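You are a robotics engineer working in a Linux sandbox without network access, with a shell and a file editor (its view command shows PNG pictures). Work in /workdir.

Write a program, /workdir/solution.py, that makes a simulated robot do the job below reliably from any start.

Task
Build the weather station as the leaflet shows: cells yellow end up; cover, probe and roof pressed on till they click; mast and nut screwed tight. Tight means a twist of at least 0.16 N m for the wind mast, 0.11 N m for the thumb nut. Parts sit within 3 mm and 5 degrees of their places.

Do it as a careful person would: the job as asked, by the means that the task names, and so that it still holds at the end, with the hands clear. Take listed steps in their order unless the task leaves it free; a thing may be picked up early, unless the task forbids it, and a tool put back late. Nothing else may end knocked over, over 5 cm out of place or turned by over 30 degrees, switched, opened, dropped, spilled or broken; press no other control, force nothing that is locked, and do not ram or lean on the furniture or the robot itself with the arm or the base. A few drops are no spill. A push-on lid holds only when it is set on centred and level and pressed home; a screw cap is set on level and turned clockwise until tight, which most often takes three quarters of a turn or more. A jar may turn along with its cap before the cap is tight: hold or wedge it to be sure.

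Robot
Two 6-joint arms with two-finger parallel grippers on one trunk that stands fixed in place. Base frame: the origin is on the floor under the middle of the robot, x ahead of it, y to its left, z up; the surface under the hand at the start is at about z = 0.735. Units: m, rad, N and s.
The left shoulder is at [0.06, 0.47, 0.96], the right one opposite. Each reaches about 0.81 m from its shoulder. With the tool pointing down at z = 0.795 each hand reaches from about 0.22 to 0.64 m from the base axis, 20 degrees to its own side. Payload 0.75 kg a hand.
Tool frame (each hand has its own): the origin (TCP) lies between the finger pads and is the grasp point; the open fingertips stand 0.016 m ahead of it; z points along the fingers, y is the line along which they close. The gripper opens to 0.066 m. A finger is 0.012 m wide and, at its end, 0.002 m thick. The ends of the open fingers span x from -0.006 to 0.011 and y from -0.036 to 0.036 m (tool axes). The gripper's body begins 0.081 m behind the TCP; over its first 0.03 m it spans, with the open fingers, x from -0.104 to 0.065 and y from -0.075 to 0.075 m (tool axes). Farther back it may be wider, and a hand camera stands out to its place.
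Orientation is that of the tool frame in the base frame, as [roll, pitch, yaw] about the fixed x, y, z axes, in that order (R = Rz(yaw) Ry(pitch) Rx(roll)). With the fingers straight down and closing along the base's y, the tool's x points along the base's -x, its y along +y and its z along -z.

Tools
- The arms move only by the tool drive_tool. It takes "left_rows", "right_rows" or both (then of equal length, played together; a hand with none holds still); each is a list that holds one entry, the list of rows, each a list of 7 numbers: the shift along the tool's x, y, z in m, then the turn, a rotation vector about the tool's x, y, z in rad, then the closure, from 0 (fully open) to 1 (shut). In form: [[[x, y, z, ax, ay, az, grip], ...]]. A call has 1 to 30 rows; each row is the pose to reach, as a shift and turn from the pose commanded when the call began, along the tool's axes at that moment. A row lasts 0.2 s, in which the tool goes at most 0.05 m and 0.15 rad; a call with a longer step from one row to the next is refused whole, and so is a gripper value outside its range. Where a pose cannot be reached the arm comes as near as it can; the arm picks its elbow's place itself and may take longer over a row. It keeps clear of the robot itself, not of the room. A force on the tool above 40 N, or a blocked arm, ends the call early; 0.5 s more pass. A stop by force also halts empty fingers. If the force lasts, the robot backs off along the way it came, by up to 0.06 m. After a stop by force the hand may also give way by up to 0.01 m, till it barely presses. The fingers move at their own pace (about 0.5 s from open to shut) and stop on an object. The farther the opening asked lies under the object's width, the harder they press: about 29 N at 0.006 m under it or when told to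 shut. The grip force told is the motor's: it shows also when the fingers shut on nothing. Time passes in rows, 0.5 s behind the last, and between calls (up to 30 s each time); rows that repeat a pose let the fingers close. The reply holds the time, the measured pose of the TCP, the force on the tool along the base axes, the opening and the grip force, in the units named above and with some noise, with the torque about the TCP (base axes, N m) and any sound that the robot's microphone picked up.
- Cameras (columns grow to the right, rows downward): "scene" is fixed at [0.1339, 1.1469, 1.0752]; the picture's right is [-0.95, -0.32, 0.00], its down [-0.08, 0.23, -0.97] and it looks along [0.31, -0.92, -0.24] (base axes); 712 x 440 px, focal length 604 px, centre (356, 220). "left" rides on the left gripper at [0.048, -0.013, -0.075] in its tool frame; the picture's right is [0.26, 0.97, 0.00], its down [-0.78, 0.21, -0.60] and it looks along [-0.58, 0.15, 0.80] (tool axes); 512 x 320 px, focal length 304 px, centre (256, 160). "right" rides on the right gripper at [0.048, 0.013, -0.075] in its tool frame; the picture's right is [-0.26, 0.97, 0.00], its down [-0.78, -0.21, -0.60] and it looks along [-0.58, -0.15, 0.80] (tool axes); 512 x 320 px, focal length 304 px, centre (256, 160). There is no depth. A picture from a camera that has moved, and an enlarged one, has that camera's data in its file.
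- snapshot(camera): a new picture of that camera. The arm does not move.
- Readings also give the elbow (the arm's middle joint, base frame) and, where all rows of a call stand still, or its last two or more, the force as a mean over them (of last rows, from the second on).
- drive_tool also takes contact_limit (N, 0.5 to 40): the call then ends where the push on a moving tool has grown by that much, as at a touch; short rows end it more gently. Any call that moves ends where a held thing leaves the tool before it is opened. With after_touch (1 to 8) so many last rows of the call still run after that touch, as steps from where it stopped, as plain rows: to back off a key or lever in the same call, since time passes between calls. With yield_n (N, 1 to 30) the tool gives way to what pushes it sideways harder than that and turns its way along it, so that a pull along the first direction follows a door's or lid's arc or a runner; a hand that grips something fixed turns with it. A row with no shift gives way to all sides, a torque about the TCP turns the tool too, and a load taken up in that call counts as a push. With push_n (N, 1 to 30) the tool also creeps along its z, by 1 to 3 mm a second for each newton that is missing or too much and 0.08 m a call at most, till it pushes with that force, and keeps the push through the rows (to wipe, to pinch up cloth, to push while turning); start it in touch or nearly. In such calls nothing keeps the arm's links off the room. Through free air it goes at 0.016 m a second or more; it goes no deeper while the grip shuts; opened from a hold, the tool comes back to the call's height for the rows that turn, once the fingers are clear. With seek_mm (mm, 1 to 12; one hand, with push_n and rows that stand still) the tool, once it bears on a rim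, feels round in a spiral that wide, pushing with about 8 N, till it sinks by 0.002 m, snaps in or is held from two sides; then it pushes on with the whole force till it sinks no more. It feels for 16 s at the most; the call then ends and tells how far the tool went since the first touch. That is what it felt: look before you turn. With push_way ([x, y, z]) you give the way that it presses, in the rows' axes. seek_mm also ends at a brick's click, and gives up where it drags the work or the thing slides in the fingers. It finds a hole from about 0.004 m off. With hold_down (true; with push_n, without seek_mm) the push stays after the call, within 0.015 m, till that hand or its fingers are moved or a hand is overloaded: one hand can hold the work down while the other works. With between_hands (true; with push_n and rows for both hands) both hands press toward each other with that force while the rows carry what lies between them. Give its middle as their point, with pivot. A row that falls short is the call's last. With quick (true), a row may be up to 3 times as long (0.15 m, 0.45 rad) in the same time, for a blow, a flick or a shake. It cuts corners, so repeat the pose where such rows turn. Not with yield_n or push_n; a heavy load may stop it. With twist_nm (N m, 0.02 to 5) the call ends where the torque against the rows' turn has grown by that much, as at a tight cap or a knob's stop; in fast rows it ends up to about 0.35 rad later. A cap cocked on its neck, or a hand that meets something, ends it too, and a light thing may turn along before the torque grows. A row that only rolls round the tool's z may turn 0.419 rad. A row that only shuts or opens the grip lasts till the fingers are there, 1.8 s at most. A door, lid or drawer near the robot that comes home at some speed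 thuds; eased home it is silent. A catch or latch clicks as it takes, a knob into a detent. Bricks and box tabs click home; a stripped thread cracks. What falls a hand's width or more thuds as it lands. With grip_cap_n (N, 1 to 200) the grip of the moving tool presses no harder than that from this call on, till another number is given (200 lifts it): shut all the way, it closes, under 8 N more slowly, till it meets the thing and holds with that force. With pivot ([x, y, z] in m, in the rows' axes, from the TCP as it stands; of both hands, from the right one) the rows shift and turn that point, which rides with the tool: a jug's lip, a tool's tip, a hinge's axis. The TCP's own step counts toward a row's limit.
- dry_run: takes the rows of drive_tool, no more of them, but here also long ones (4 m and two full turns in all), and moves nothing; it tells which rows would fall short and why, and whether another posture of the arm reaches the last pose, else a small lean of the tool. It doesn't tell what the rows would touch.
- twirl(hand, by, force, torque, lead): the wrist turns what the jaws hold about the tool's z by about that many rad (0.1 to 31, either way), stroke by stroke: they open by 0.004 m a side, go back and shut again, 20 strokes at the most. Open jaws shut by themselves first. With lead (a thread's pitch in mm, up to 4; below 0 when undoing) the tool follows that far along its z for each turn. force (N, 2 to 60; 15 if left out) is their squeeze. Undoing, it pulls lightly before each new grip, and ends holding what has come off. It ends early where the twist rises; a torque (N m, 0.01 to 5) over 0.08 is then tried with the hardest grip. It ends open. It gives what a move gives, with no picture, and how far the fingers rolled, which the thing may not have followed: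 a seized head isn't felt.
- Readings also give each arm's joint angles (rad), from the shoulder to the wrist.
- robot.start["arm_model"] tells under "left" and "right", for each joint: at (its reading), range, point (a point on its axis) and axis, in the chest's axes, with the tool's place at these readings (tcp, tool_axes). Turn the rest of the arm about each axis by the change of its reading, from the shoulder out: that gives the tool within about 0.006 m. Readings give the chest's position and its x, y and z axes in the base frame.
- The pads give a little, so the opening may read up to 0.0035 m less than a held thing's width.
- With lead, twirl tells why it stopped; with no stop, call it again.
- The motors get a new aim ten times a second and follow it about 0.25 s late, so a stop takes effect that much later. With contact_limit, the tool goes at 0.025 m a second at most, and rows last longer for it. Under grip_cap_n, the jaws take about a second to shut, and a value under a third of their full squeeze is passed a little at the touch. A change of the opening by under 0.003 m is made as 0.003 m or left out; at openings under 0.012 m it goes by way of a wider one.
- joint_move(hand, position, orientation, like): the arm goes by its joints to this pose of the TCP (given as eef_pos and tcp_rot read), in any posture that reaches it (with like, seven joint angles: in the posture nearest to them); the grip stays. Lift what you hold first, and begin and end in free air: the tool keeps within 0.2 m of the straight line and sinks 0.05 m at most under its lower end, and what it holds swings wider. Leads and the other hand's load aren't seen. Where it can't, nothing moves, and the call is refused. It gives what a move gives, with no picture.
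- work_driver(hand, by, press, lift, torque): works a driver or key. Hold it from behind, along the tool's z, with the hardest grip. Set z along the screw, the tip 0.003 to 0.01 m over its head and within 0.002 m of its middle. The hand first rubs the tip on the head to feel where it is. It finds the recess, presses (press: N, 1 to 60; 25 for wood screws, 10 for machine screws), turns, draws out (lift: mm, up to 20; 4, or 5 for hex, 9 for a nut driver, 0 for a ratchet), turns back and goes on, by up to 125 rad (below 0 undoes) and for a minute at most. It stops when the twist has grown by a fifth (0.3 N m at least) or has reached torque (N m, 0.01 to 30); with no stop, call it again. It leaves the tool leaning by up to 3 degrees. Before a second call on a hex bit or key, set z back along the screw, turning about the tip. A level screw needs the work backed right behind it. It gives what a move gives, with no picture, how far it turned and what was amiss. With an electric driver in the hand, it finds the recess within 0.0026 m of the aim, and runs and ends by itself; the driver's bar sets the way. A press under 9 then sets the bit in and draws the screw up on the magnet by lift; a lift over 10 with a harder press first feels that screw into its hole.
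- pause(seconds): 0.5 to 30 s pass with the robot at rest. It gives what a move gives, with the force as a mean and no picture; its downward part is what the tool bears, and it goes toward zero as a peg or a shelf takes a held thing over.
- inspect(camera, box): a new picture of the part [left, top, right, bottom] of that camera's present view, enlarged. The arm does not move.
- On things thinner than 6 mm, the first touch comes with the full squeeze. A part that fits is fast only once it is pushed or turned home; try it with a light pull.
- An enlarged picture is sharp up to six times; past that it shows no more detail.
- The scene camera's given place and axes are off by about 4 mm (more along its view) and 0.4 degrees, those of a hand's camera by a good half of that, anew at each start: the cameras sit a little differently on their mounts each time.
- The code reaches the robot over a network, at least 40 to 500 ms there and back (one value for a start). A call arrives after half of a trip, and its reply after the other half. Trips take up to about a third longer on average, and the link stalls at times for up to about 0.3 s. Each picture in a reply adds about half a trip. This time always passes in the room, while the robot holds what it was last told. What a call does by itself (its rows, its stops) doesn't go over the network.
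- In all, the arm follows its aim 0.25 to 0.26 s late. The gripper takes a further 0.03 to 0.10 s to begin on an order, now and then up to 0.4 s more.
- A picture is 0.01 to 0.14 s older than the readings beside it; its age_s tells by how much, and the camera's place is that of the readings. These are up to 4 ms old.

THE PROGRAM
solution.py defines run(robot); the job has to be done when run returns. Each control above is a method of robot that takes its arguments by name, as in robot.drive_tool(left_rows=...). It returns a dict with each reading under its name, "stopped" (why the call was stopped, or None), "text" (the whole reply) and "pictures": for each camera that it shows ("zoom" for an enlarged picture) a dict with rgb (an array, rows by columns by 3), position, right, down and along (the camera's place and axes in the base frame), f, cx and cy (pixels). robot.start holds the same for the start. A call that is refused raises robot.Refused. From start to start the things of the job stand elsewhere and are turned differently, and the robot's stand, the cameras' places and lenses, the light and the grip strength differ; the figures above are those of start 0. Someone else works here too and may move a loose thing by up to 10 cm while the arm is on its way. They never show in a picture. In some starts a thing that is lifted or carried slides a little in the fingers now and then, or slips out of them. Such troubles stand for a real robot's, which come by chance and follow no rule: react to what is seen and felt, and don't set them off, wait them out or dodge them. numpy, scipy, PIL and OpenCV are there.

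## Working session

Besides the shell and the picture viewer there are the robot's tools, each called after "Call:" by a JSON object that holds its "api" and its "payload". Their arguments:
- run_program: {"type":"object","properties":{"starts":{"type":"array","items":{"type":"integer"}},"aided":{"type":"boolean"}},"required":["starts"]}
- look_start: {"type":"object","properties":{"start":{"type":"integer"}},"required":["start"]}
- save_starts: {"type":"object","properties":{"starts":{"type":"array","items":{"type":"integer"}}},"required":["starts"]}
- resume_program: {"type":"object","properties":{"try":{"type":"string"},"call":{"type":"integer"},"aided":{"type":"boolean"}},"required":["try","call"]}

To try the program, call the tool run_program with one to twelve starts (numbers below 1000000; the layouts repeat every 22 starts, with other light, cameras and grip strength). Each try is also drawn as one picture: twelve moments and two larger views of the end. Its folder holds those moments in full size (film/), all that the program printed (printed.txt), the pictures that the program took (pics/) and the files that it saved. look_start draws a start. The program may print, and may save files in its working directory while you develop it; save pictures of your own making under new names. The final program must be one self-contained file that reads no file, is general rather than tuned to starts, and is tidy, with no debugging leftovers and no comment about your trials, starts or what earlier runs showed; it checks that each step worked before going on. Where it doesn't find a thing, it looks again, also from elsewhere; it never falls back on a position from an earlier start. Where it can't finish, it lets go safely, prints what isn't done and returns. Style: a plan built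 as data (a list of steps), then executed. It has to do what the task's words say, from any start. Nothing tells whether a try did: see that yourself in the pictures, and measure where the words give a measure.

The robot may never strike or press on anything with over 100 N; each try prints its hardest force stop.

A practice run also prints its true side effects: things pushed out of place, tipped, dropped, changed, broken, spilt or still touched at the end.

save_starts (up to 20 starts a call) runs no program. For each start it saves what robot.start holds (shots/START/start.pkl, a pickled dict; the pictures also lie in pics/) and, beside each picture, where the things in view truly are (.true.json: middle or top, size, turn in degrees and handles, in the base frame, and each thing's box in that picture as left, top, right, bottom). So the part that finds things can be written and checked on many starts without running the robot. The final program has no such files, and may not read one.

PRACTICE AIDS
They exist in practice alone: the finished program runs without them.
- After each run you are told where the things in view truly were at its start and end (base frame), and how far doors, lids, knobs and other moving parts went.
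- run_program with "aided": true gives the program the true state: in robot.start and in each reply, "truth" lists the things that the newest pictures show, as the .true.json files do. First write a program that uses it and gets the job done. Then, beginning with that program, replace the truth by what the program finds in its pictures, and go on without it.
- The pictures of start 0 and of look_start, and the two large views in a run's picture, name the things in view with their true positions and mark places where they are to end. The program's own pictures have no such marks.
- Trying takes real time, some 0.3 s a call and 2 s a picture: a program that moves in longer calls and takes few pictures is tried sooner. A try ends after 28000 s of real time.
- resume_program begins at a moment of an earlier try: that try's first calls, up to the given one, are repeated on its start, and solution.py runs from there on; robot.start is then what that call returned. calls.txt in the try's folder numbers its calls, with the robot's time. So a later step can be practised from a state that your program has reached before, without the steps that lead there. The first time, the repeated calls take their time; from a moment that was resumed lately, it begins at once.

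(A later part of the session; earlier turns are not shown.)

```bash
cd /workdir; cat src/k_build.py
```

```text
# ------------------------------------------------------------------ building

HOVER, STRAY, TIPPED, PERCHED = 12 * MM, 3.5 * MM, 8 * DEG, 20 * DEG
TOP_PUSH, SEATED, CENTRED, SQUARE, ROUNDS = 32.0, 2.3 * MM, 3 * MM, 4.5 * DEG, 9
PROBE_FOOT, PROBE_REACH, PLUMB = np.array([TEMP, 0, 32.5]) * MM, 60 * MM, 1.5 * MM
AWKWARD, CLEARING_COST, LAYING_COST, NEIGHBOURHOOD, SWINGS = 4.0, 1.5, 5.0, 0.13, (-16, -12, -8, 8, 12, 16)

# A way to get at a part: what is put aside first, the socket by which the base is swung, and the base after that.
Clearing = collections.namedtuple("Clearing", "cost blockers socket base")


def sample(thing, count=40):
    return apply(thing.T, thing.shape.skin[::max(1, len(thing.shape.skin) // count)])


def credit(thing, support, views, scene):
    """How well the pictures bear out a fitted part, from 0 to 1."""
    share, count = support
    return share * min(count / 12, 1) * colouring(thing, views, scene, unseen=1.0)


def slips(T, hand):
    """A held part's pose, and those to which it may have slid or tipped between the pads."""
    across = hand[:3, 1]
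    return [T] + [shifted(T, slip * MM * way) for slip in (-7, 7) for way in (UP, np.cross(UP, across))] \
        + [turned(T, tip * DEG * across, apply(hand, PAD)) for tip in (-7, 7, -16, 16, -28, 28)]


def best_fit(thing, guesses, spread, views, scene):
    """Fits a part from one guess after another, the likeliest first, and keeps the best; returns its credit."""
    trials = []
    for number, T in enumerate(guesses):
        thing.T = T
        support = fit({thing: belief(thing, *spread)}, views, scene, (7, 5, 3, 2, 1.2, 0.8), 0.8 * MM)[thing]
        trials.append((credit(thing, support, views, scene) * (0.93 if number else 1), number, thing.T))
    worth, _, thing.T = max(trials)
    note("  trials", np.array([t[0] for t in trials]))
    return worth


class Builder(Bench):
    """Takes the parts, puts them in their places and checks them there."""

    def __init__(self, robot):
        super().__init__(robot)
        self.mishaps = Trouble, robot.Refused
        self.placed, self.fast = None, False    # this step's part once it is on, and whether it has clicked or is tight
        self.passes = 0                         # how often it has been twisted or drawn upright
        self.upset, self.stale = False, True    # whether the hands have to be freed, and the parts to be found anew
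        self.swings = []                        # the sockets by which the base is swung aside, and its poses before
        self.clearings_left = 5

    def host(self, step):
        return next(thing for thing in [self.base] + self.built if thing.kind == step.host)

    def seat(self, step, height=0.0, turn=0.0):
        """A level pose over the step's place, along the axis of its host."""
        return pose(apply(self.host(step).T, np.array(step.place) * MM + height * UP), self.base.T[:3, :3] @ rot_z(turn))

    def offset(self, step, thing):
        """Where a part's foot is, seen from its seat."""
        return apply(inv(self.seat(step)), thing.T[:3, 3])

    def squared(self, step, thing, height):
        """The pose nearest to a part's own in which it stands straight, so far over its seat."""
        axes = self.seat(step)[:3, :3]
        turn = heading(axes.T @ rot(swing(thing.T[:3, 2], axes[:, 2])) @ thing.T[:3, 0])
        return self.seat(step, height, math.pi * round(turn / math.pi) if thing.kind == "cover" else turn)

    # Measuring

    def close_views(self, ball, points, elevation, side=None):
        """Two pictures by the nearer hand's camera, and all that may show in them."""
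        arm = min(self.arms, key=lambda arm: norm(ball[0] - arm.shoulder))
        self.park(arm.other)
        if arm.drift > MOST_DRIFT:
            self.park(arm)
        return self.views_of(arm, ball, points, elevation, side), self.scene(arm)

    def examine(self, thing):
        """Fits a loose part to new close pictures."""
        side = thing.T[:3, 2] if thing.kind in ("cover", "tube") and lean(thing.T) > 0.5 else None
        views, scene = self.close_views((thing.middle, thing.shape.radius + 12 * MM), sample(thing), 38 * DEG, side)
        before = thing.T.copy()  # dev
        fit({thing: resting_belief(thing, self.mat, 4 * MM)}, views, scene, (6, 4, 2.5, 1.5), MM)
        support = fit({thing: grounded_belief(thing, self.mat)}, views, scene, (2.5, 1.5, 0.8, 0.5), 0.7 * MM)[thing]
        note("examine", thing.kind, support, credit(thing, support, views, scene), d6(before, thing.T), mm(thing.middle), lean(thing.T) / DEG)
        keep("look_" + thing.kind, views, [thing], scene)
        if credit(thing, support, views, scene) < 0.25:
            raise Trouble(f"the {thing.kind} is not where it was")
        if back_to_front(thing, views):
            note("turned over")
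            turn_over(thing)

    def track(self, step, views, scene):
        """Follows the base, which may slide, and lays the pictures true on the step's host."""
        host, prior = self.host(step), belief(self.base, (1.5 * MM, 1.5 * MM, FIXED), (FIXED, FIXED, 0.006))
        before, v0 = self.base.T.copy(), [v.T for v in views]  # dev
        share, _ = fit({self.base: prior}, views, scene, (3, 2, 1.2), 2.5 * MM, self.riders(self.base), 10 * MM)[self.base]
        fit({host: belief(host)}, views, scene, (3, 2, 1.2), 2 * MM, self.riders(host), 7 * MM)
        note("  track", share, "base", d6(before, self.base.T), "slips", *[mm((inv(a) @ v.T)[:2, 3]) for a, v in zip(v0, views)])
        if share < 0.35:
            keep("lost", views, [self.base, host], scene)
            raise Trouble("the station is not where it was")

    def riders(self, host):
        return [thing for thing in self.built if thing is not self.placed and host.kind in ("base", HOSTS[thing.kind])]

    def measure_load(self, step, arm):
        """Looks at the held part over its seat with both cameras, and notes how it sits in the hand."""
        thing, host, watcher = arm.load, self.host(step), arm.other
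        entry, top = self.seat(step, step.travel * MM)[:3, 3], apply(thing.T, [0, 0, min(thing.shape.height, 0.08)])
        radius = max(norm(top - entry) / 2 + 16 * MM, min(thing.shape.radius, 0.05) + 8 * MM)
        points = np.vstack([sample(thing, 30), entry + circle(12 * MM, 0, 12)])
        views = self.views_of(watcher, ((entry + top) / 2 - UP * 8 * MM, radius), points, 20 * DEG) + [arm.look()]
        scene, before = self.scene(watcher), thing.T
        self.track(step, views, scene)
        best_fit(thing, slips(before, arm.hand), (3 * MM, (0.05, 0.15, 0.05), arm.hand[:3, :3]), views, scene)
        beliefs = {host: belief(host), thing: belief(thing, MM, 0.02)}
        support = fit(beliefs, views, scene, (2, 1.2, 0.8, 0.5), MM, self.riders(host))
        note("measure", support[thing], credit(thing, support[thing], views, scene), support[host], "in hand", d6(inv(arm.hand) @ before, inv(arm.hand) @ thing.T))
        keep("hover_" + thing.kind, views, [thing, host], scene)
        if credit(thing, support[thing], views, scene) < 0.2:
            thing.T = before
            raise Trouble(f"the {thing.kind} does not show in the fingers as it should")
        arm.hold(thing)

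    def find_placed(self, step, elevation):
        """Fits the part that has been put on to new pictures; tells whether it shows on its seat."""
        thing, host, span = self.placed, self.host(step), step.travel * MM + self.placed.shape.height
        ball = self.seat(step, span / 2 - 6 * MM)[:3, 3], max(span / 2, thing.shape.radius, 20 * MM) + 18 * MM
        expected = np.clip(self.offset(step, thing)[2], 0, step.travel * MM)
        thing.T = self.squared(step, thing, expected)
        views, scene = self.close_views(ball, sample(thing), elevation)
        self.track(step, views, scene)
        guesses = [pose((0, 0, height)) for height in np.r_[expected, np.arange(0, step.travel + 6, 6) * MM]]
        guesses += [pose(rotation=rot_z(turn * DEG)) for turn in SPINS.get(thing.kind, ())[1:]]
        guesses += [pose((0, 0, (step.travel - 2) * MM), rot(tip)) for tip in circle(PERCHED, 0, 8)]
        spread = (1.5 * MM, 1.5 * MM, 3 * MM), (0.05, 0.05, 0.2)
        worth = best_fit(thing, self.squared(step, thing, 0.0) @ guesses, spread, views, scene)
        beliefs = {host: belief(host), thing: belief(thing, *spread)}
        fit(beliefs, views, scene, (2.5, 1.5, 0.8, 0.5), 1.5 * MM, self.riders(host))
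        note("check", thing.kind, worth, mm(self.offset(step, thing)), lean(thing.T) / DEG)
        keep("done_" + thing.kind, views, [thing, host], scene)
        if back_to_front(thing, views):
            note("turned over")
            turn_over(thing)
        return worth > 0.22 and self.offset(step, thing)[2] > -2 * SEATED

    def check(self, step):
        """Returns how high the part that has been put on stands over its seat, or None if it is askew.

        What seems amiss is looked at again from higher up.
        """
        thing, askew = self.placed, None
        for elevation in (24, 38, 52):
            if self.find_placed(step, elevation * DEG):
                askew, offset = thing.T, self.offset(step, thing)
                if lean(thing.T) > math.pi / 2:
                    break
                if max(lean(thing.T) / SQUARE, norm(offset[:2]) / CENTRED) < (2 if self.fast or step.twists else 1):
                    if not (step.clicks and self.fast):     # what has clicked keeps its slant
                        thing.T = self.squared(step, thing, offset[2] if offset[2] > SEATED else 0.0)
                    return offset[2]
        if self.fast:
            thing.T = self.squared(step, thing, 0.0)
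        elif askew is None:
            self.built.remove(thing)
            self.placed = None
        else:
            thing.T = askew
            return None
        raise Trouble(f"the {thing.kind} does not show in its place")

    # Carrying

    def reach(self, thing, hold):
        """Brings the open fingers round a part, or the shut ones over it; returns the hand's pose there."""
        arm = hold.arm
        self.park(arm.other)
        arm.open_to(hold.style.opening)
        self.go(arm, arm.joints(thing.T @ hold.grip @ pose(hold.away)))
        if hold.style.span:
            views, scene = [arm.look()], self.scene(arm)
            before = thing.T.copy()  # dev
            support = fit({thing: belief(thing, 0.8 * MM, 0.005)}, views, scene, (3.5, 2, 1.2, 0.8), 0.3 * MM)[thing]
            note("pre", support, credit(thing, support, views, scene), d6(before, thing.T))
            keep("pre_" + thing.kind, views, [thing], scene)
            if thing is not self.placed and credit(thing, support, views, scene) < 0.07:
                raise Trouble(f"the {thing.kind} is not where it was")
        arm.engaged = hold
        if not arm.settle(thing.T @ hold.grip, PAD, np.array([1.3, 1.3, 1.2]) * MM):
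            raise Trouble(f"the fingers cannot get at the {thing.kind}")
        return thing.T @ hold.grip

    def shut_on(self, thing, arm):
        arm.open_to(0)
        if not arm.grips:
            note("width", mm(arm.width))
            raise Trouble(f"the fingers did not get the {thing.kind}")

    def pick(self, thing, hold, rise):
        arm = hold.arm
        hand = self.reach(thing, hold)
        self.shut_on(thing, arm)
        note("shut", mm(arm.width), hold.style.span, d6(arm.hand, hand))
        if thing is self.placed:
            self.loose.append(self.built.pop())
            self.placed = None
        across, middle = arm.hand[:3, 1], apply(thing.T, [0, 0, apply(hold.grip, PAD)[2]])
        thing.T = shifted(thing.T, across * (across @ (arm.hand[:3, 3] - middle)))
        arm.hold(thing)
        arm.slide(shifted(arm.hand, UP * rise))

    def carry(self, arm, sites):
        """Takes the held part over the site that suits its hand best; returns the hand's pose at that site."""
        turns = [pose(rotation=rot_z(turn * DEG)) for turn in range(0, 360, 180 if arm.load.kind == "cover" else 5)]
        holds = [(site.best(arm, arm.engaged.style, site.thing.T @ turns @ inv(arm.grip)), site) for site in sites]
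        hold, site = min(holds, key=lambda pair: pair[0].cost, default=(Hold(math.inf), None))
        if hold.arm is None:
            raise Trouble(f"the {arm.load.kind} cannot be set down as it is held")
        hand, arm.engaged = site.thing.T @ hold.grip, hold
        self.go(arm, arm.joints(shifted(hand, UP * site.rise)))
        return hand

    def set_down(self, arm, sites):
        hand = self.carry(arm, sites)
        hand = shifted(hand, -UP * heights_over_ground(apply(hand @ arm.grip, arm.load.shape.points), self.mat).min())
        if arm.settle(shifted(hand, 5 * MM * UP), PAD, 3 * MM):
            for _, push in itertools.islice(arm.descent(PAD, apply(hand, PAD)[2]), 12):
                if push > 2 or arm.hand[2, 3] < hand[2, 3] - 2 * MM:
                    break
        note("down", d6(arm.hand, hand))
        arm.let_go()

    def fetch(self, step):
        """Takes the step's part, if need be anew by way of a stage; returns the arm that holds it, and its goal."""
        candidates = [self.placed] if self.placed else [thing for thing in self.loose if thing.kind == step.part]
        thing = min(candidates, key=lambda thing: max(self.pick_cost(thing), AWKWARD) + norm(self.offset(step, thing)))
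        top = step.travel * MM + HOVER
        for _ in range(4):
            if not self.placed:
                self.examine(thing)
            sunk = top - apply(inv(self.seat(step)) @ thing.T, thing.shape.points)[:, 2].min()
            rooms, rise = self.rooms(thing), max(sunk, HOVER) if self.placed else LIFT
            goal = Site(thing.at(self.seat(step)), rooms, top, self.seat(step, 0, -step.first_turn), spins=True)
            hold, site = first_leg(Site(thing, rooms, rise), goal, lambda: self.stages(thing, rooms))
            note("hold", hold.arm.name, hold.style.tilt / DEG, hold.style, hold.cost, "direct" if site is goal else site.thing.T[:3, 3])
            self.pick(thing, hold, rise)
            if site is goal:
                return hold.arm, goal
            self.set_down(hold.arm, [site])
        raise Trouble(f"no hand gets a useful hold on the {step.part}")

    # Making room

    def foreseen(self, kind):
        """The bench as it will be when the last part of a kind has its turn."""
        steps = PLAN[:max(number for number, step in enumerate(PLAN) if step.part == kind)]
        bench = self.imagined(base=self.base.at(self.swings[0][1] if self.swings else self.base.T), built=[],
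                              loose=[t for t in self.loose if all(t.kind != step.part for step in steps)])
        for step in steps:
            bench.built.append(Thing(step.part, bench.seat(step)))
        return bench

    def best_clearing(self, thing):
        """The easiest way to get at a part, if need be with a neighbour put aside or the base swung round."""
        ways, others = [Clearing(self.pick_cost(thing), [], None, self.base)], [t for t in self.loose if t is not thing]
        for other in others if self.clearings_left else ():
            if norm(other.middle - thing.middle) < NEIGHBOURHOOD + other.shape.radius:
                fuss = CLEARING_COST + self.pick_cost(other) + LAYING_COST * (other.kind in ("probe", "mast"))
                cost = self.imagined(loose=[t for t in others if t is not other]).pick_cost(thing)
                ways.append(Clearing(cost + fuss, [other], None, self.base))
        for socket, angle in itertools.product(SOCKETS, SWINGS if self.clearings_left else ()):
            far_end = apply(self.base.T, [-1.35 * SOCKETS[socket], 0, 0])
            base = self.base.at(turned(self.base.T, angle * DEG * UP, far_end))
            if base.T[0, 3] < self.base.T[0, 3]:
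                blockers = [t for t in self.loose if overlap(t, base) > -10 * MM]
                fuss = CLEARING_COST + abs(angle) * DEG + len(blockers)
                ways.append(Clearing(self.imagined(base=base).pick_cost(thing) + fuss, blockers, socket, base))
        return min(ways, key=lambda way: way.cost)

    def swing_base(self, socket, T):
        """Takes the base by a socket and draws it round to a pose."""
        base = self.base
        hold = best_hold(Site(base, self.rooms(base), end=T, spot=socket))
        note("swing", socket, hold.arm.name, hold.style.tilt / DEG, hold.cost, d6(base.T, T))
        self.reach(base, hold)
        self.shut_on(base, hold.arm)
        hold.arm.drag(T @ inv(base.T) @ hold.arm.hand, 4 * MM)
        self.move_station(T)
        hold.arm.let_go()

    def put_aside(self, thing, *planned):
        """Carries a loose part to free ground in front."""
        rooms = self.rooms(thing)
        start = Site(thing, rooms)
        ways = [cheapest_way(start, stage, []) for stage in self.stages(thing, rooms, *planned)]
        for hold, stage in min(ways, key=lambda way: way[0], default=(math.inf, []))[1]:
            note("aside", thing.kind, hold.arm.name, hold.style, hold.cost, stage.thing.T[:3, 3])
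            self.pick(thing, hold, LIFT)
            self.set_down(hold.arm, [stage])

    def make_room(self):
        """Brings to the front what would be shut in at its turn; tells whether that has moved the base.

        A base that has been swung aside is swung back once the parts are out.
        """
        for thing in self.loose:
            later = self.foreseen(thing.kind).pick_cost(thing)
            if later > AWKWARD and self.best_clearing(thing).cost < later - 1:
                self.examine(thing)
                way = self.best_clearing(thing)
                note("shut in", thing.kind, later, way.cost, [t.kind for t in way.blockers], way.socket)
                self.clearings_left -= bool(way.blockers or way.socket)
                for other in way.blockers:
                    self.examine(other)
                    self.put_aside(other, way.base)
                if way.socket:
                    self.swings += 2 * [(way.socket, self.base.T)]      # two tries for the way back
                    self.swing_base(way.socket, way.base.T)
                    return True
                if way.blockers:
                    return self.make_room()
                self.put_aside(thing)
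        while self.swings:
            socket, before = self.swings.pop()
            if norm(difference(self.base.T, before)[:3]) > 8 * MM:
                self.swing_base(socket, before)
                return True
        return False

    # Fitting together

    def lower(self, step, arm, patience):
        """Lowers the held part toward its seat; tells whether it got far enough to be let go.

        Until it is inside its guide, it is pushed with no more than `patience`.
        """
        arm.clicked, inside = False, False
        for reply, push in itertools.islice(arm.descent(arm.grip[:3, 3], self.seat(step)[2, 3]), 60):
            *aside, height = self.offset(step, arm.load)
            if not (inside or arm.clicked) and norm(aside) > 2 * CENTRED:
                break
            inside = height < (step.travel - 2.5) * MM or arm.clicked
            home = arm.clicked if step.clicks else inside and push > 2 if step.twists else push and height < 1.8 * MM
            if home or reply["stopped"] or push > (step.force if inside else patience) or height < -3 * MM:
                break
        note("lowered", inside, arm.clicked, mm(self.offset(step, arm.load)))
        if not inside:  # dev
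            keep("blocked_" + step.part, [arm.other.look(arm.load.T[:3, 3], 0.03)], [arm.load, self.host(step)], self.scene(arm.other))
        arm.ease()
        if not arm.grips:
            raise Trouble(f"the {step.part} has left the fingers")
        return inside and (step.twists or step.pressable or height < 2 * SEATED)

    def lift_off(self, step, arm):
        arm.slide(shifted(arm.hand, UP * max(step.travel * MM + HOVER - self.offset(step, arm.load)[2], 3 * MM)))

    def put_on(self, step):
        """Lines the part up over its seat and lowers it, anew if it meets a rim; a screw gets its first turn."""
        arm, goal = self.fetch(step)
        self.carry(arm, [goal])
        for patience in step.force * np.array([0.5, 0.5, 0.75, 1]):
            self.measure_load(step, arm)
            if lean(arm.load.T) > TIPPED:
                self.carry(arm, [goal])
                self.measure_load(step, arm)
            hand = self.squared(step, arm.load, (step.travel + 3) * MM) @ inv(arm.grip)
            aligned = arm.settle(hand, arm.grip[:3, 3], np.array([0.7, 0.7, 2]) * MM)
            note("aligned", aligned, mm(self.offset(step, arm.load)))
            if aligned and self.lower(step, arm, patience):
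                break
            self.lift_off(step, arm)
        else:
            raise Trouble(f"the {step.part} does not go in")
        if step.first_turn:
            arm.orbit(shifted(arm.hand, -2 * MM * UP), self.seat(step)[:3, 3], -step.first_turn)
            arm.ease()
        self.leave_on(arm)
        self.fast = step.clicks and arm.clicked

    def leave_on(self, arm):
        self.placed, self.fast, self.passes = arm.load, False, 0
        self.loose.remove(arm.load)
        self.built.append(arm.load)
        arm.let_go()

    def press(self, step):
        """Presses the part home with shut fingers on its top; tells whether it clicked."""
        thing = self.placed
        hold = best_hold(Site(thing, self.rooms(thing), spot=f"{thing.kind} top"))
        note("press", hold.arm.name, hold.style.tilt / DEG, hold.cost)
        arm, touch = hold.arm, apply(self.reach(thing, hold), PAD)[2] - TOP_GAP * MM
        floor, arm.clicked = touch - self.offset(step, thing)[2] - 6 * MM, False
        for reply, push in itertools.islice(arm.descent(PAD, touch), 60):
            if arm.clicked or reply["stopped"] or push > TOP_PUSH or apply(arm.hand, PAD)[2] < floor:
                break
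        arm.ease()
        arm.let_go()
        return arm.clicked

    def true_up(self):
        """Draws the probe upright by the topmost part, as a click may leave it leaning; tells whether it was upright."""
        thing, foot = self.placed, apply(self.base.T, PROBE_FOOT)
        views, scene = self.close_views((foot + 25 * MM * UP, 65 * MM), sample(thing), 24 * DEG)
        fit({self.base: belief(self.base)}, views, scene, (3, 2, 1.2), 2.5 * MM, roam=7 * MM)
        beliefs = {self.base: belief(self.base), thing: belief(thing, (2 * MM, 2 * MM, MM), 0.04)}
        fit(beliefs, views, scene, (4, 2.5, 1.5, 0.8, 0.5), MM)
        astray = (apply(thing.T, [0, 0, foot[2] + PROBE_REACH - thing.T[2, 3]]) - foot) * [1, 1, 0]
        note("plumb", thing.kind, mm(astray), thing.T[:2, 2] / DEG)
        keep("plumb_" + thing.kind, views, [thing, self.base], scene)
        if norm(astray) < PLUMB * (1 + self.passes / 4):
            return True
        hold, self.passes = best_hold(Site(thing, self.rooms(thing))), self.passes + 1
        arm, hand = hold.arm, self.reach(thing, hold)
        self.shut_on(thing, arm)
        across = arm.hand[:3, 1]
        note("  squeezed", d6(hand, arm.hand))
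        arm.drag(shifted(arm.hand, across * (across @ (hand - arm.hand)[:3, 3]) - astray), 0.7 * MM)
        thing.T = turned(thing.T, np.cross(astray, UP) / PROBE_REACH, foot)
        arm.let_go()
        return False

    def sight(self, arm):
        """Finds the screw between the open fingers anew, as the arm's readings have it in this posture."""
        thing, views, scene = self.placed, [arm.look()], self.scene(arm)
        before = thing.T
        prior = belief(thing, (2.5 * MM, 2.5 * MM, 0.6 * MM), 0.001)
        support = fit({thing: prior}, views, scene, (6, 4, 2.5, 1.5, 0.8), 0.3 * MM)[thing]
        note("  sight", support, credit(thing, support, views, scene), mm(thing.T[:3, 3] - before[:3, 3]))
        thing.T = shifted(before, thing.T[:3, 3] - before[:3, 3])
        if credit(thing, support, views, scene) < 0.2:
            keep("sight_" + thing.kind, views, [thing], scene)
            raise Trouble(f"the {thing.kind} does not show between the fingers")

    def wind(self, step, spot, twist, turns):
        """Turns the screw clockwise in strokes; tells whether it came to resist with this twist within so many turns.

        Strokes with open fingers teach the arm its slack at both ends, and the twist of its own friction.
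        """
        thing = self.placed
        hold, back, forth = widest_sweep(Site(thing.at(self.squared(step, thing, 0.0)), self.rooms(thing), spot=spot))
        note("wind", spot, hold.arm.name, hold.style.tilt / DEG, back / DEG, forth / DEG, mm(self.offset(step, thing)))
        thing.T, arm = self.squared(step, thing, np.clip(self.offset(step, thing)[2], 0, step.travel * MM)), hold.arm
        self.park(arm)
        self.reach(thing, hold)
        slack, idle, firm, tight = {back: arm.bias, forth: arm.bias}, [], [], False

        def swing_open(end):
            arm.bias = slack[end]
            arm.orbit(thing.T @ hold.grip, thing.T[:3, 3], end, free=True)
            slack[end] = arm.bias

        while not tight and len(firm) * (back - forth) < turns * 2 * math.pi:
            swing_open(back)
            self.sight(arm)
            pads = apply(thing.T @ hold.grip, PAD)
            miss = apply(arm.hand, PAD) - pads  # dev
            if len(idle) < 3 or norm(apply(arm.hand, PAD) - pads) > STRAY:
                swing_open(forth)
                idle.append(arm.torque[2])
                note("  idle", mm(miss), arm.torque[2], mm(apply(arm.hand, PAD) - pads))
                if len(idle) > len(firm) + 9:
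                    raise Trouble(f"the fingers cannot follow the {thing.kind}")
                continue
            self.shut_on(thing, arm)
            axis, arm.bias = pads + arm.hand[:3, 1] * (arm.hand[:3, 1] @ (arm.hand[:3, 3] - pads)), slack[forth]
            h0 = arm.hand  # dev
            arm.orbit(shifted(arm.hand, -MM * UP), axis, forth - back)
            firm.append(arm.torque[2] - np.median(idle) > twist)
            tight = firm[-1] and any(firm[-3:-1])
            note("  STROKE", len(firm), "FIRM" if firm[-1] else "", f"a={rotvec(arm.hand[:3, :3] @ h0[:3, :3].T)[2] / DEG:.0f}", arm.torque[2] - np.median(idle), "miss", mm(miss), "end", mm(apply(arm.hand @ inv(h0), axis) - axis), mm(arm.width), "at", mm(self.offset(step, thing)))
            arm.open_to(hold.style.opening)
        swing_open(back)
        arm.orbit(thing.T @ hold.grip, thing.T[:3, 3], 0.0)
        arm.let_go()
        return tight

    # Seeing a step through

    def free_hands(self, step):
        """Sets down what is still held, and takes both hands out of the way."""
        for arm in self.arms:
            if arm.engaged:
                arm.ease()
            over_seat = arm.load and norm(self.offset(step, arm.load)[:2]) < 20 * MM
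            if arm.load and arm.grips:
                if over_seat:
                    self.lift_off(step, arm)
                self.park(arm.other)
                self.set_down(arm, self.stages(arm.load, {arm: self.room(arm, alone=True)}))
            elif over_seat:
                self.leave_on(arm)
            elif arm.engaged:
                arm.let_go()
        self.park(self.arms[1])
        for arm in self.arms:
            if not self.park(arm):
                arm.slide(shifted(arm.hand, LIFT * UP))
                raise Trouble(f"the {arm.name} hand finds no way out")
        self.upset = False

    def advance(self, step):
        """Does what the step needs next; tells whether it is seen to be done."""
        if self.upset:
            self.free_hands(step)
        while self.stale:
            self.take_stock(collections.Counter(s.part for s in PLAN) - collections.Counter(t.kind for t in self.built))
            self.stale = self.make_room()
        if not self.placed and any(thing.kind == step.part for thing in self.loose):
            self.put_on(step)
        elif not self.placed:       # a part that is nowhere else may be on its seat
            self.placed = Thing(step.part, self.seat(step))
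            self.built.append(self.placed)
        height = self.check(step)
        if height is None:
            self.put_on(step)
        elif step.twists and (height > SEATED or not self.fast):
            stage = step.twists[self.passes % len(step.twists)]
            self.fast = self.wind(step, *stage) and stage is step.twists[-1]
            self.passes += 1
        elif height < SEATED and (self.fast or not step.clicks):
            return not step.may_lean or self.true_up()
        elif step.pressable:
            self.fast |= self.press(step)
        else:
            self.put_on(step)
        return False

    def carry_out(self, step):
        """Works at a step until it is done, starting afresh after a mishap; tells whether that worked."""
        self.placed, self.fast, self.passes = None, False, 0
        for _ in range(ROUNDS):
            try:
                if self.advance(step):
                    self.placed.shape = HUBS.get(step.part, self.placed.shape)
                    return True
            except self.mishaps as mishap:
                print(f"{step.part}: {mishap}")
                note("TROUBLE", step.part, mishap)
                self.upset = self.stale = True
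        return False

    def withdraw(self, step):
        for _ in range(3):
            try:
                return self.free_hands(step)
            except self.mishaps as mishap:
                print(f"withdrawing: {mishap}")


def run(robot):
    builder = Builder(robot)
    left = list(itertools.dropwhile(builder.carry_out, PLAN))
    builder.withdraw((left or PLAN)[0])
    print("Not done: " + ", ".join(step.part for step in left) if left else "The weather station is built.")
```

```bash
cd /workdir; cat src/i_bench.py src/j_plan.py; cat dev/show.py; ls runs/044_start75 | grep -i examine
```

```text
# --------------------------------------------------------- knowing the bench

# Poses of a hand for the survey: x, y to its own side, z, azimuth, tilt, roll.
SURVEY = [(.25, .48, 1.05, 15, -18, 0), (.34, .42, 1.07, 60, -8, 0), (.37, .52, 1.07, 0, 0, 0),
          (.50, .44, 1.05, 65, 0, 0), (.50, .52, 1.05, 0, 5, 0), (.55, .58, 1.02, 0, 0, 85),
          (.55, .42, 1.03, 0, 15, 45), (.44, .36, 1.07, -30, 15, 0), (.38, .46, 1.03, -90, 0, 0),
          (.25, .30, 1.05, 10, -20, 0), (.25, .06, 1.04, 0, -16, 0), (.36, .20, 1.08, 0, 0, -45),
          (.48, .22, 1.05, -25, 10, 0), (.54, .24, 1.01, -60, 25, -30), (.50, .12, 1.03, -10, 28, 0),
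          (.44, .10, 1.08, 20, 20, 30), (.36, .06, 1.05, 0, 0, 0), (.42, .00, 1.02, -45, 25, -45),
          (.40, .22, 1.00, -80, 20, -50), (.50, .34, 1.00, 0, 0, 100)]
PARKED, JITTER = (.25, .45, 1.08, 0, 0, 0), np.array([0.03, 0.03, 0.005, 15, 4, 15])
# The turns that these may take on the mast, so that only their hubs are sure to stay as they were seen.
SPINS = {"rotor": range(0, 120, 12), "vane": range(0, 360, 12)}
HUBS = {kind: Shape(*SHAPES[kind].pieces[:2]) for kind in SPINS}
# Neighbourhoods in which a part may be set down to be taken anew, and how: tip about x and y, number of yaws.
STAGING = [(0.36, 0.0), (0.40, 0.20), (0.40, -0.20), (0.42, 0.42), (0.42, -0.42)]
STAGE_RESTS = {kind: [(0, 0, 1)] for kind in RESTS} | {
    "cell": [(0, 0, 1), (0, 90, 12)], "cover": [(0, 0, 9), (90, 0, 12), (0, 90, 12)], "probe": [(0, 90, 12)],
    "tube": [(0, 0, 1), (0, 90, 12)], "funnel": [(0, 0, 1), (0, 59, 12)], "mast": [(0, 94, 12)],
    "nut": [(0, 0, 1), (0, 90, 12)]}


def posture(arm, x, y, z, azimuth, tilt, roll):
    R = pointing(arm.side * azimuth * DEG, tilt * DEG, arm.side * roll * DEG)
    return arm.joints(pose((x, arm.side * y, z), R))


class Bench:
    """The two arms, and what is known of the things before them."""

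    def __init__(self, robot):
        self.arms = [Arm(robot, name) for name in HANDS]
        self.arms[0].other, self.arms[1].other = self.arms[::-1]
        self.chance, self.surveyed = np.random.default_rng(0), False
        self.mat = self.base = None
        self.fixtures, self.loose, self.built = [], [], []

    def things(self, *without):
        return [thing for thing in [self.base] + self.fixtures + self.built + self.loose if thing not in without]

    def scene(self, viewer):
        """All that may show in a picture of this arm's camera, but for its own fingers."""
        return self.things() + viewer.other.body()

    def room(self, arm, *without, alone=False):
        things = self.things(arm.load, *without)
        things += [Thing(thing.kind, thing.T @ pose(rotation=rot_z(turn * DEG))) for thing in things
                   if thing in self.built for turn in SPINS.get(thing.kind, ())[::2]]
        return Room(arm, self.mat, things, None if alone else arm.other)

    def rooms(self, thing):
        """For each arm, what it has to keep clear of when it handles this part."""
        return {arm: self.room(arm, thing, alone=True) for arm in self.arms}

    def pick_cost(self, thing):
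        site = Site(thing, self.rooms(thing))
        return cheapest_way(site, site, [])[0] / 2

    def imagined(self, **changes):
        """A copy of the bench with some of its things changed."""
        bench = copy.copy(self)
        vars(bench).update(changes)
        return bench

    # Moving about

    def try_going(self, arm, q):
        """Takes an arm round all that is known to these joint angles; tells whether there was a way."""
        path = self.room(arm).route(q, self.chance) if self.base else [q]
        if path:
            arm.follow([via for via in path for _ in range(2)], 0.7 if arm.load else 1.0)
        return bool(path)

    def go(self, arm, q):
        if not (self.try_going(arm, q) or self.park(arm.other) and self.try_going(arm, q)):
            raise Trouble(f"the {arm.name} arm finds no free way")

    def park(self, arm):
        """Takes an empty hand out of the way; tells whether it is there."""
        q = posture(arm, *PARKED)
        parked = not arm.load and (np.abs(arm.q - q).max() < 0.1 or self.try_going(arm, q))
        if parked and arm.drift > MOST_DRIFT:
            arm.rebase()
        return parked

    # Looking

    def survey(self):
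        """Each hand in turn takes pictures of its half of the table, from other places each time."""
        views = []
        for arm in self.arms:
            self.park(arm.other)
            self.park(arm)
            arm.open_to(FULL_OPENING)
            for place in np.array(SURVEY):
                q = posture(arm, *place + self.chance.uniform(-1, 1, 6) * JITTER * self.surveyed)
                if self.try_going(arm, q if arm.in_range(q) else posture(arm, *place)):
                    views.append(arm.look())
        self.surveyed = True
        return views

    def get_bearings(self, views):
        """Calibrates the arms, so that the mat comes out level and at its known height."""
        for arm in self.arms:
            own = [view for view in views if view.arm is arm]
            seat_camera(arm, own)
            arm.gain[:] = balance(own)
            for view in own:
                arm.finish(view)
        tracks = find_tracks(views)
        calibrate(self.arms, views, tracks)
        mat = find_mat(views)
        levelling = turned(np.eye(4), swing(mat.T[:3, 2], UP), mat.T[:3, 3])
        calibrate(self.arms, views, tracks, shifted(levelling, UP * (TABLE_HEIGHT + MAT_THICKNESS - mat.T[2, 3])))

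    def find_station(self, views):
        """Finds the mat and the base."""
        mat = find_mat(views)
        base = find_base(views, mat, [thing.at(inv(self.base.T) @ thing.T) for thing in self.built])
        self.mat, self.base = mat, self.base or base
        self.fixtures = [Thing(kind, mat.T) for kind in HOLDERS + ["leaflet"]]
        self.move_station(base.T)

    def move_station(self, T):
        """Notes the base's new pose; what has been built goes with it."""
        motion = T @ inv(self.base.T)
        for thing in [self.base] + self.built:
            thing.T = motion @ thing.T

    def take_stock(self, wanted):
        """Finds the loose parts, given as a count by kind; if any is missing, it looks a second time."""
        views = self.survey()
        if self.base is None:
            self.get_bearings(views)
        self.find_station(views)
        self.loose = search(wanted, views, self.mat, self.things(*self.loose))
        missing = wanted - collections.Counter(thing.kind for thing in self.loose)
        if missing:
            self.loose += search(missing, views + self.survey(), self.mat, self.things())
        note("stock", len(self.loose), dict(missing), [(t.kind, round(t.rating, 2)) for t in self.loose if t.rating < 0.5])

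    def viewpoints(self, arm, ball, points, elevation, side):
        """Joint angles from which the camera sees these points in a ball (middle, radius), the best first.

        The best are near and at about this elevation; if a level direction is given, they look along or against it.
        """
        (middle, radius), scene, queue = ball, self.scene(arm), []
        target = Thing("ball", pose(middle), Shape(block("black", *[(-radius / MM, radius / MM)] * 3)))
        distances = np.repeat(0.165 + radius + np.array([0, 0.05, 0.11, 0.18, 0.26]), 3)
        mounts = np.array([pose((0, 0, -d), rot_z(roll)) for d, roll in zip(distances, itertools.cycle((0, -0.6, 0.6)))])

        @functools.cache
        def hidden(*eye):
            seen = np.ones(len(points), bool)
            for piece, T in in_line(np.array(eye), target, scene):
                origin, local = apply(inv(T), eye), apply(inv(T), points)
                seen &= (piece.entry(origin, local - origin) > 0.98) | (piece.distance(local) < MM)
            return 1 - seen.mean()

        for azimuth, rise in itertools.product(np.arange(0, 360, 12) * DEG, np.array([14, 22, 31, 41, 52, 64, 80]) * DEG):
            axes = rot_z(azimuth) @ rot_y(math.pi / 2 + rise) @ rot_z(-math.pi / 2)
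            cameras = pose(middle, axes) @ mounts
            qs = arm.joints(cameras @ inv(arm.true_mount))
            costs = ((rise - elevation) / 0.5) ** 2 + 4 * distances + 0.4 * strain(qs) + 0.12 * np.abs(qs - arm.q).max(1)
            costs += self.chance.normal(0, 0.08) - (0 if side is None else 4 * min(abs(side @ axes[:, 2]), 0.8))
            queue += [(costs[k], tuple(cameras[k, :3, 3]), tuple(qs[k])) for k in np.flatnonzero(arm.in_range(qs))]
        heapq.heapify(queue)
        while queue:
            cost, eye, q = heapq.heappop(queue)
            if eye:
                heapq.heappush(queue, (cost + 5 * hidden(*eye), (), q))
            else:
                yield np.array(q)

    def go_to_see(self, arm, ball, points, elevation, side=None):
        """Takes the camera to the best free viewpoint; returns the level direction across its line of sight."""
        if arm.width < FULL_OPENING - 4 * MM:
            arm.open_to(FULL_OPENING)
        room = self.room(arm)
        free = (q for q in self.viewpoints(arm, ball, points, elevation, side)
                if room.spare(q, FULL_OPENING, 20 * MM) >= 20 * MM)
        for q in itertools.islice(free, 4):
            if self.try_going(arm, q):
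                return unit(np.cross(ball[0] - (arm.hand @ arm.true_mount)[:3, 3], UP))
        raise Trouble(f"the {arm.name} camera finds no place to look from")

    def views_of(self, arm, ball, points, elevation, side=None):
        """Two enlarged pictures of a ball, from different sides."""
        views = []
        for _ in range(2):
            side = self.go_to_see(arm, ball, points, elevation, side)
            views.append(arm.look(*ball))
        return views

    # Places to set things down

    def stages(self, thing, rooms, *planned):
        """Sites on free ground at which this part would rest, clear of the planned things too."""
        others = [t for t in self.things(thing) + list(planned) if t.kind != "leaflet"]
        tree = cKDTree(np.vstack([apply(t.T, t.shape.skin)[:, :2] for t in others]))
        grid = np.array(list(itertools.product(np.arange(0.30, 0.56, 0.01), np.arange(-0.55, 0.56, 0.01))))
        local = apply(inv(self.mat.T), np.c_[grid, np.zeros(len(grid))])
        inside = (self.mat.shape.points[:, :2].max(0) - np.abs(local[:, :2])).min(1)
        free = tree.query(grid)[0] - thing.shape.radius
        usable = (free > 12 * MM) & (np.abs(inside) > min(thing.shape.radius, 45 * MM) + 10 * MM)
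        sites = []
        for zone in STAGING:
            worth = np.where(usable, np.minimum(free, 0.07) - 0.25 * np.linalg.norm(grid - zone, axis=1), -1)
            k = np.argmax(worth)
            place = np.r_[grid[k], self.mat.T[2, 3] - (MAT_THICKNESS if inside[k] < 0 else 0)]
            for about_x, about_y, steps in STAGE_RESTS[thing.kind] if usable[k] else ():
                for yaw in np.arange(steps) * 2 * math.pi / steps:
                    R = rot_z(yaw) @ rot_y(about_y * DEG) @ rot_x(about_x * DEG)
                    sites.append(Site(thing.at(resting(thing.kind, R, place)), rooms, spins=True))
        return sites


# ------------------------------------------------------------------ the plan

@dataclass(frozen=True)
class Step:
    """A part goes on or into its host, down a guide of `travel` mm to `place` (mm, in the host's frame).

    The fingers that hold it push with up to `force`.  A part that `clicks` is pressed until it does,
    and drawn upright if it `may_lean` after that.
    A screw gets a `first_turn` from the hand that brings it.  Its `twists` tell where it is held after that,
    the twist in N m up to which it is turned there, and the most turns.
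    """
    part: str
    host: str
    place: tuple
    travel: float
    force: float = 9.0
    clicks: bool = False
    may_lean: bool = False
    first_turn: float = 0.0
    twists: tuple = ()

    @property
    def pressable(self):
        return f"{self.part} top" in GRIPS


PLAN = [
    Step("cell", "base", (HOLDER - CELL_STEP, 0, 26.5), 33.5, force=14),
    Step("cell", "base", (HOLDER + CELL_STEP, 0, 26.5), 33.5, force=14),
    Step("cover", "base", (HOLDER, 0, 27.1), 49, force=20, clicks=True),
    Step("probe", "base", (TEMP, 0, 27.5), 10, force=20, clicks=True, may_lean=True),
    Step("louvre", "probe", (0, 0, 10), 62),
    Step("louvre", "probe", (0, 0, 23), 49),
    Step("louvre", "probe", (0, 0, 36), 36),
    Step("louvre", "probe", (0, 0, 49), 23),
    Step("roof", "probe", (0, 0, 62.5), 9.5, force=20, clicks=True, may_lean=True),
    Step("tube", "base", (RAIN, 0, 26), 17.5),
    Step("funnel", "tube", (0, 0, 60), 10),
    Step("mast", "base", (WIND, 0, 27.5), 10, first_turn=20 * DEG,
         twists=(("mast", 0.12, 5.5), ("mast collar", 0.2, 1.5))),
    Step("rotor", "mast", (0, 0, 99), 71),
    Step("ring", "mast", (0, 0, 129), 41),
    Step("vane", "mast", (0, 0, 137.3), 32.7),
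    Step("nut", "mast", (0, 0, 162), 12, first_turn=45 * DEG, twists=(("nut", 0.14, 9),)),
]
HOSTS = {step.part: step.host for step in PLAN}
# show.py run pattern... -> pics/a.png (one row per overlay file)
import sys,glob,numpy as np
from PIL import Image,ImageDraw
run=glob.glob(f'runs/{sys.argv[1]}*')[0];fs=sorted(f for p in sys.argv[2:] for f in glob.glob(f'{run}/o*{p}*.jpg'))
tiles=[]
for f in fs:
    a=Image.open(f)
    for k in range(a.width//640):
        t=a.crop((640*k,0,640*k+640,400));ImageDraw.Draw(t).text((4,4),f.split('/')[-1][:-4],fill=(255,0,255));tiles.append(t)
cols=3 if len(tiles)<=9 else 4;w=560 if cols==3 else 450;h=w*5//8;rows=-(-len(tiles)//cols)
out=Image.new('RGB',(w*min(cols,len(tiles)),h*rows))
for i,t in enumerate(tiles):out.paste(t.resize((w,h),Image.LANCZOS),(i%cols*w,i//cols*h))
out.save('pics/a.png');print(len(tiles),'tiles')
```

```bash
cd /workdir; ls runs/044_start75 | grep look_louvre; python3 dev/show.py 044_start75 0657_look 0656_look 0655_look 0654_look 1016_look 1015_look 1017_look 1018_look
```

```text
o0093_look_louvre.jpg
o0093_look_louvre.pkl
o0198_look_louvre.jpg
o0198_look_louvre.pkl
o0538_look_louvre.jpg
o0538_look_louvre.pkl
o0607_look_louvre.jpg
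o0607_look_louvre.pkl
o0655_look_louvre.jpg
o0655_look_louvre.pkl
o0746_look_louvre.jpg
o0746_look_louvre.pkl
o0835_look_louvre.jpg
o0835_look_louvre.pkl
o0926_look_louvre.jpg
o0926_look_louvre.pkl
o1016_look_louvre.jpg
o1016_look_louvre.pkl
o1065_look_louvre.jpg
o1065_look_louvre.pkl
4 tiles
```

```bash
cd /workdir; python3 dev/show.py 044_start75 0093_look 0198_look 0655_look 0746_look 1016_look; grep -vE "swoop|  low|trials" runs/044_start75/log.txt | cut -c1-200 | head -40
```

```text
10 tiles
#### step 0 cell
base [0.36, 0.8]
stock 16 {} [('cell', np.float64(0.48)), ('cell', np.float64(0.39))]
== checkpoint 87 stock real=290 cpu=31 sim=137
examine louvre (1.0, 193) 0.78 [ 0.6 -0.7 -0.7]mm [ 0.1  0.7 -3.2]deg [631.1  67.4 751.2] 0.07
shut in louvre inf 4.09 [] temp socket
swing temp socket left 10.00 0.08 [-40.9  -5.9   0. ]mm [ 0. -0. 16.]deg
pre (0.94, 47) 0.85 [-0.2 -0.1 -0.2]mm [-0.1 -0.  -0.1]deg
  drag [-4.6 -7.8  2.5]mm [-0.3 -0.1 -0.1]deg [0. 0. 0.] [ 6.2  0.  -2.1] 28.60
  drag [-3.7 -7.2  2.4]mm [-0.3 -0.2 -0.3]deg [-3.7 -6.3  0. ] [-0.2  5.5 -0.6] 28.60
  drag [ 1.9 -0.4  2.4]mm [-0.6 -0.2 -1.2]deg [ -6.7 -12.3   0. ] [-3.7  9.  -0.4] 28.60
base [0.33, 0.75]
stock 16 {} [('cell', np.float64(0.45)), ('cell', np.float64(0.39))]
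== checkpoint 191 stock real=546 cpu=54 sim=357
examine louvre (1.0, 216) 0.80 [ 0.2 -0.7 -0. ]mm [0.3 1.2 1.6]deg [629.7  67.6 751.5] 0.06
shut in louvre inf 2.37 [] None
aside louvre left Style(tilt=0.6108652381980153, roll=0, span=52, low=2, azimuth=None, along=None, endwise=False) 2.37 [0.3  0.2  0.74]
pre (0.9775280898876404, 87) 0.79 [-0.5  0.8 -0.2]mm [-0.  0. -0.]deg
shut 50.30 52 [-0.7  0.9 -0.8]mm [ 0.2  0.1 -0. ]deg
down [-1.4 -0.1  1.4]mm [-0.2  0.1 -0.2]deg
swing temp socket left 10.00 0.08 [37.6  4.9 -0.1]mm [  0.    0.  -16.1]deg
pre (0.9622641509433962, 51) 0.87 [ 0.2 -0.1 -0.4]mm [-0.1 -0.1 -0.1]deg
  drag [12.8 12.7  0.9]mm [-0.3 -1.1  1. ]deg [0. 0. 0.] [-25.7  10.8   9.2] 27.60
  drag [ 9.2 12.3  1. ]mm [-0.2 -1.3  1.9]deg [9.7 9.6 0. ] [-16.6   2.   10.6] 27.60
  drag [ 2.8 10.6  0.7]mm [ 0.  -1.1  3.3]deg [16.7 19.   0. ] [-13.4  -1.6   8.6] 27.60
  drag [ 3.1 10.5  0.7]mm [ 0.3 -0.9  3.3]deg [19.  27.4  0. ] [-7.1 -7.1 -2.7] 27.60
  drag [0.9 9.5 0.6]mm [ 0.6 -0.9  3.8]deg [21.5 30.   0. ] [-19.5   0.9   4.7] 27.80
  drag [0.5 9.3 0.6]mm [ 0.6 -0.9  3.9]deg [22.2 30.   0. ] [-20.1   0.4   3.4] 27.60
  drag [-1.7  8.1  0.4]mm [ 0.5 -0.8  4.2]deg [22.6 30.   0. ] [-19.8   1.2   4.5] 27.60
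base [0.34, 0.77]
stock 16 {} [('cell', np.float64(0.45)), ('cell', np.float64(0.34))]
== checkpoint 319 stock real=884 cpu=78 sim=630
examine cell (0.9299363057324841, 146) 0.80 [-0.6 -0.9 -0.6]mm [-0.5  1.6  1.8]deg [599.1 363.6 768.6] 0.05
hold left 20.00 Style(tilt=0.3490658503988659, roll=0, span=14, low=36, azimuth=None, along=None, endwise=False) 0.17 direct
pre (0.6029411764705882, 41) 0.47 [-0.2 -0.   0.1]mm [ 0. -0. -0.]deg
shut 13.00 14 [ 0.  -0.6  0.6]mm [-0.1 -0.1  0.2]deg
  track 0.90 base [-0.3  0.8 -0. ]mm [ 0.  -0.  -0.1]deg slips [-0.4 -0.1] [ 0.3 -0.1] [-0.   0.2]
measure (0.9440559440559441, 135) 0.68 (0.9203539823008849, 208) in hand [ 1.1  0.1 -1.7]mm [ 0.3  0.1 -0.1]deg
aligned True [ 0.1 -0.4 35.8]
lowered True False [-0.3 -0.1  0.5]
```

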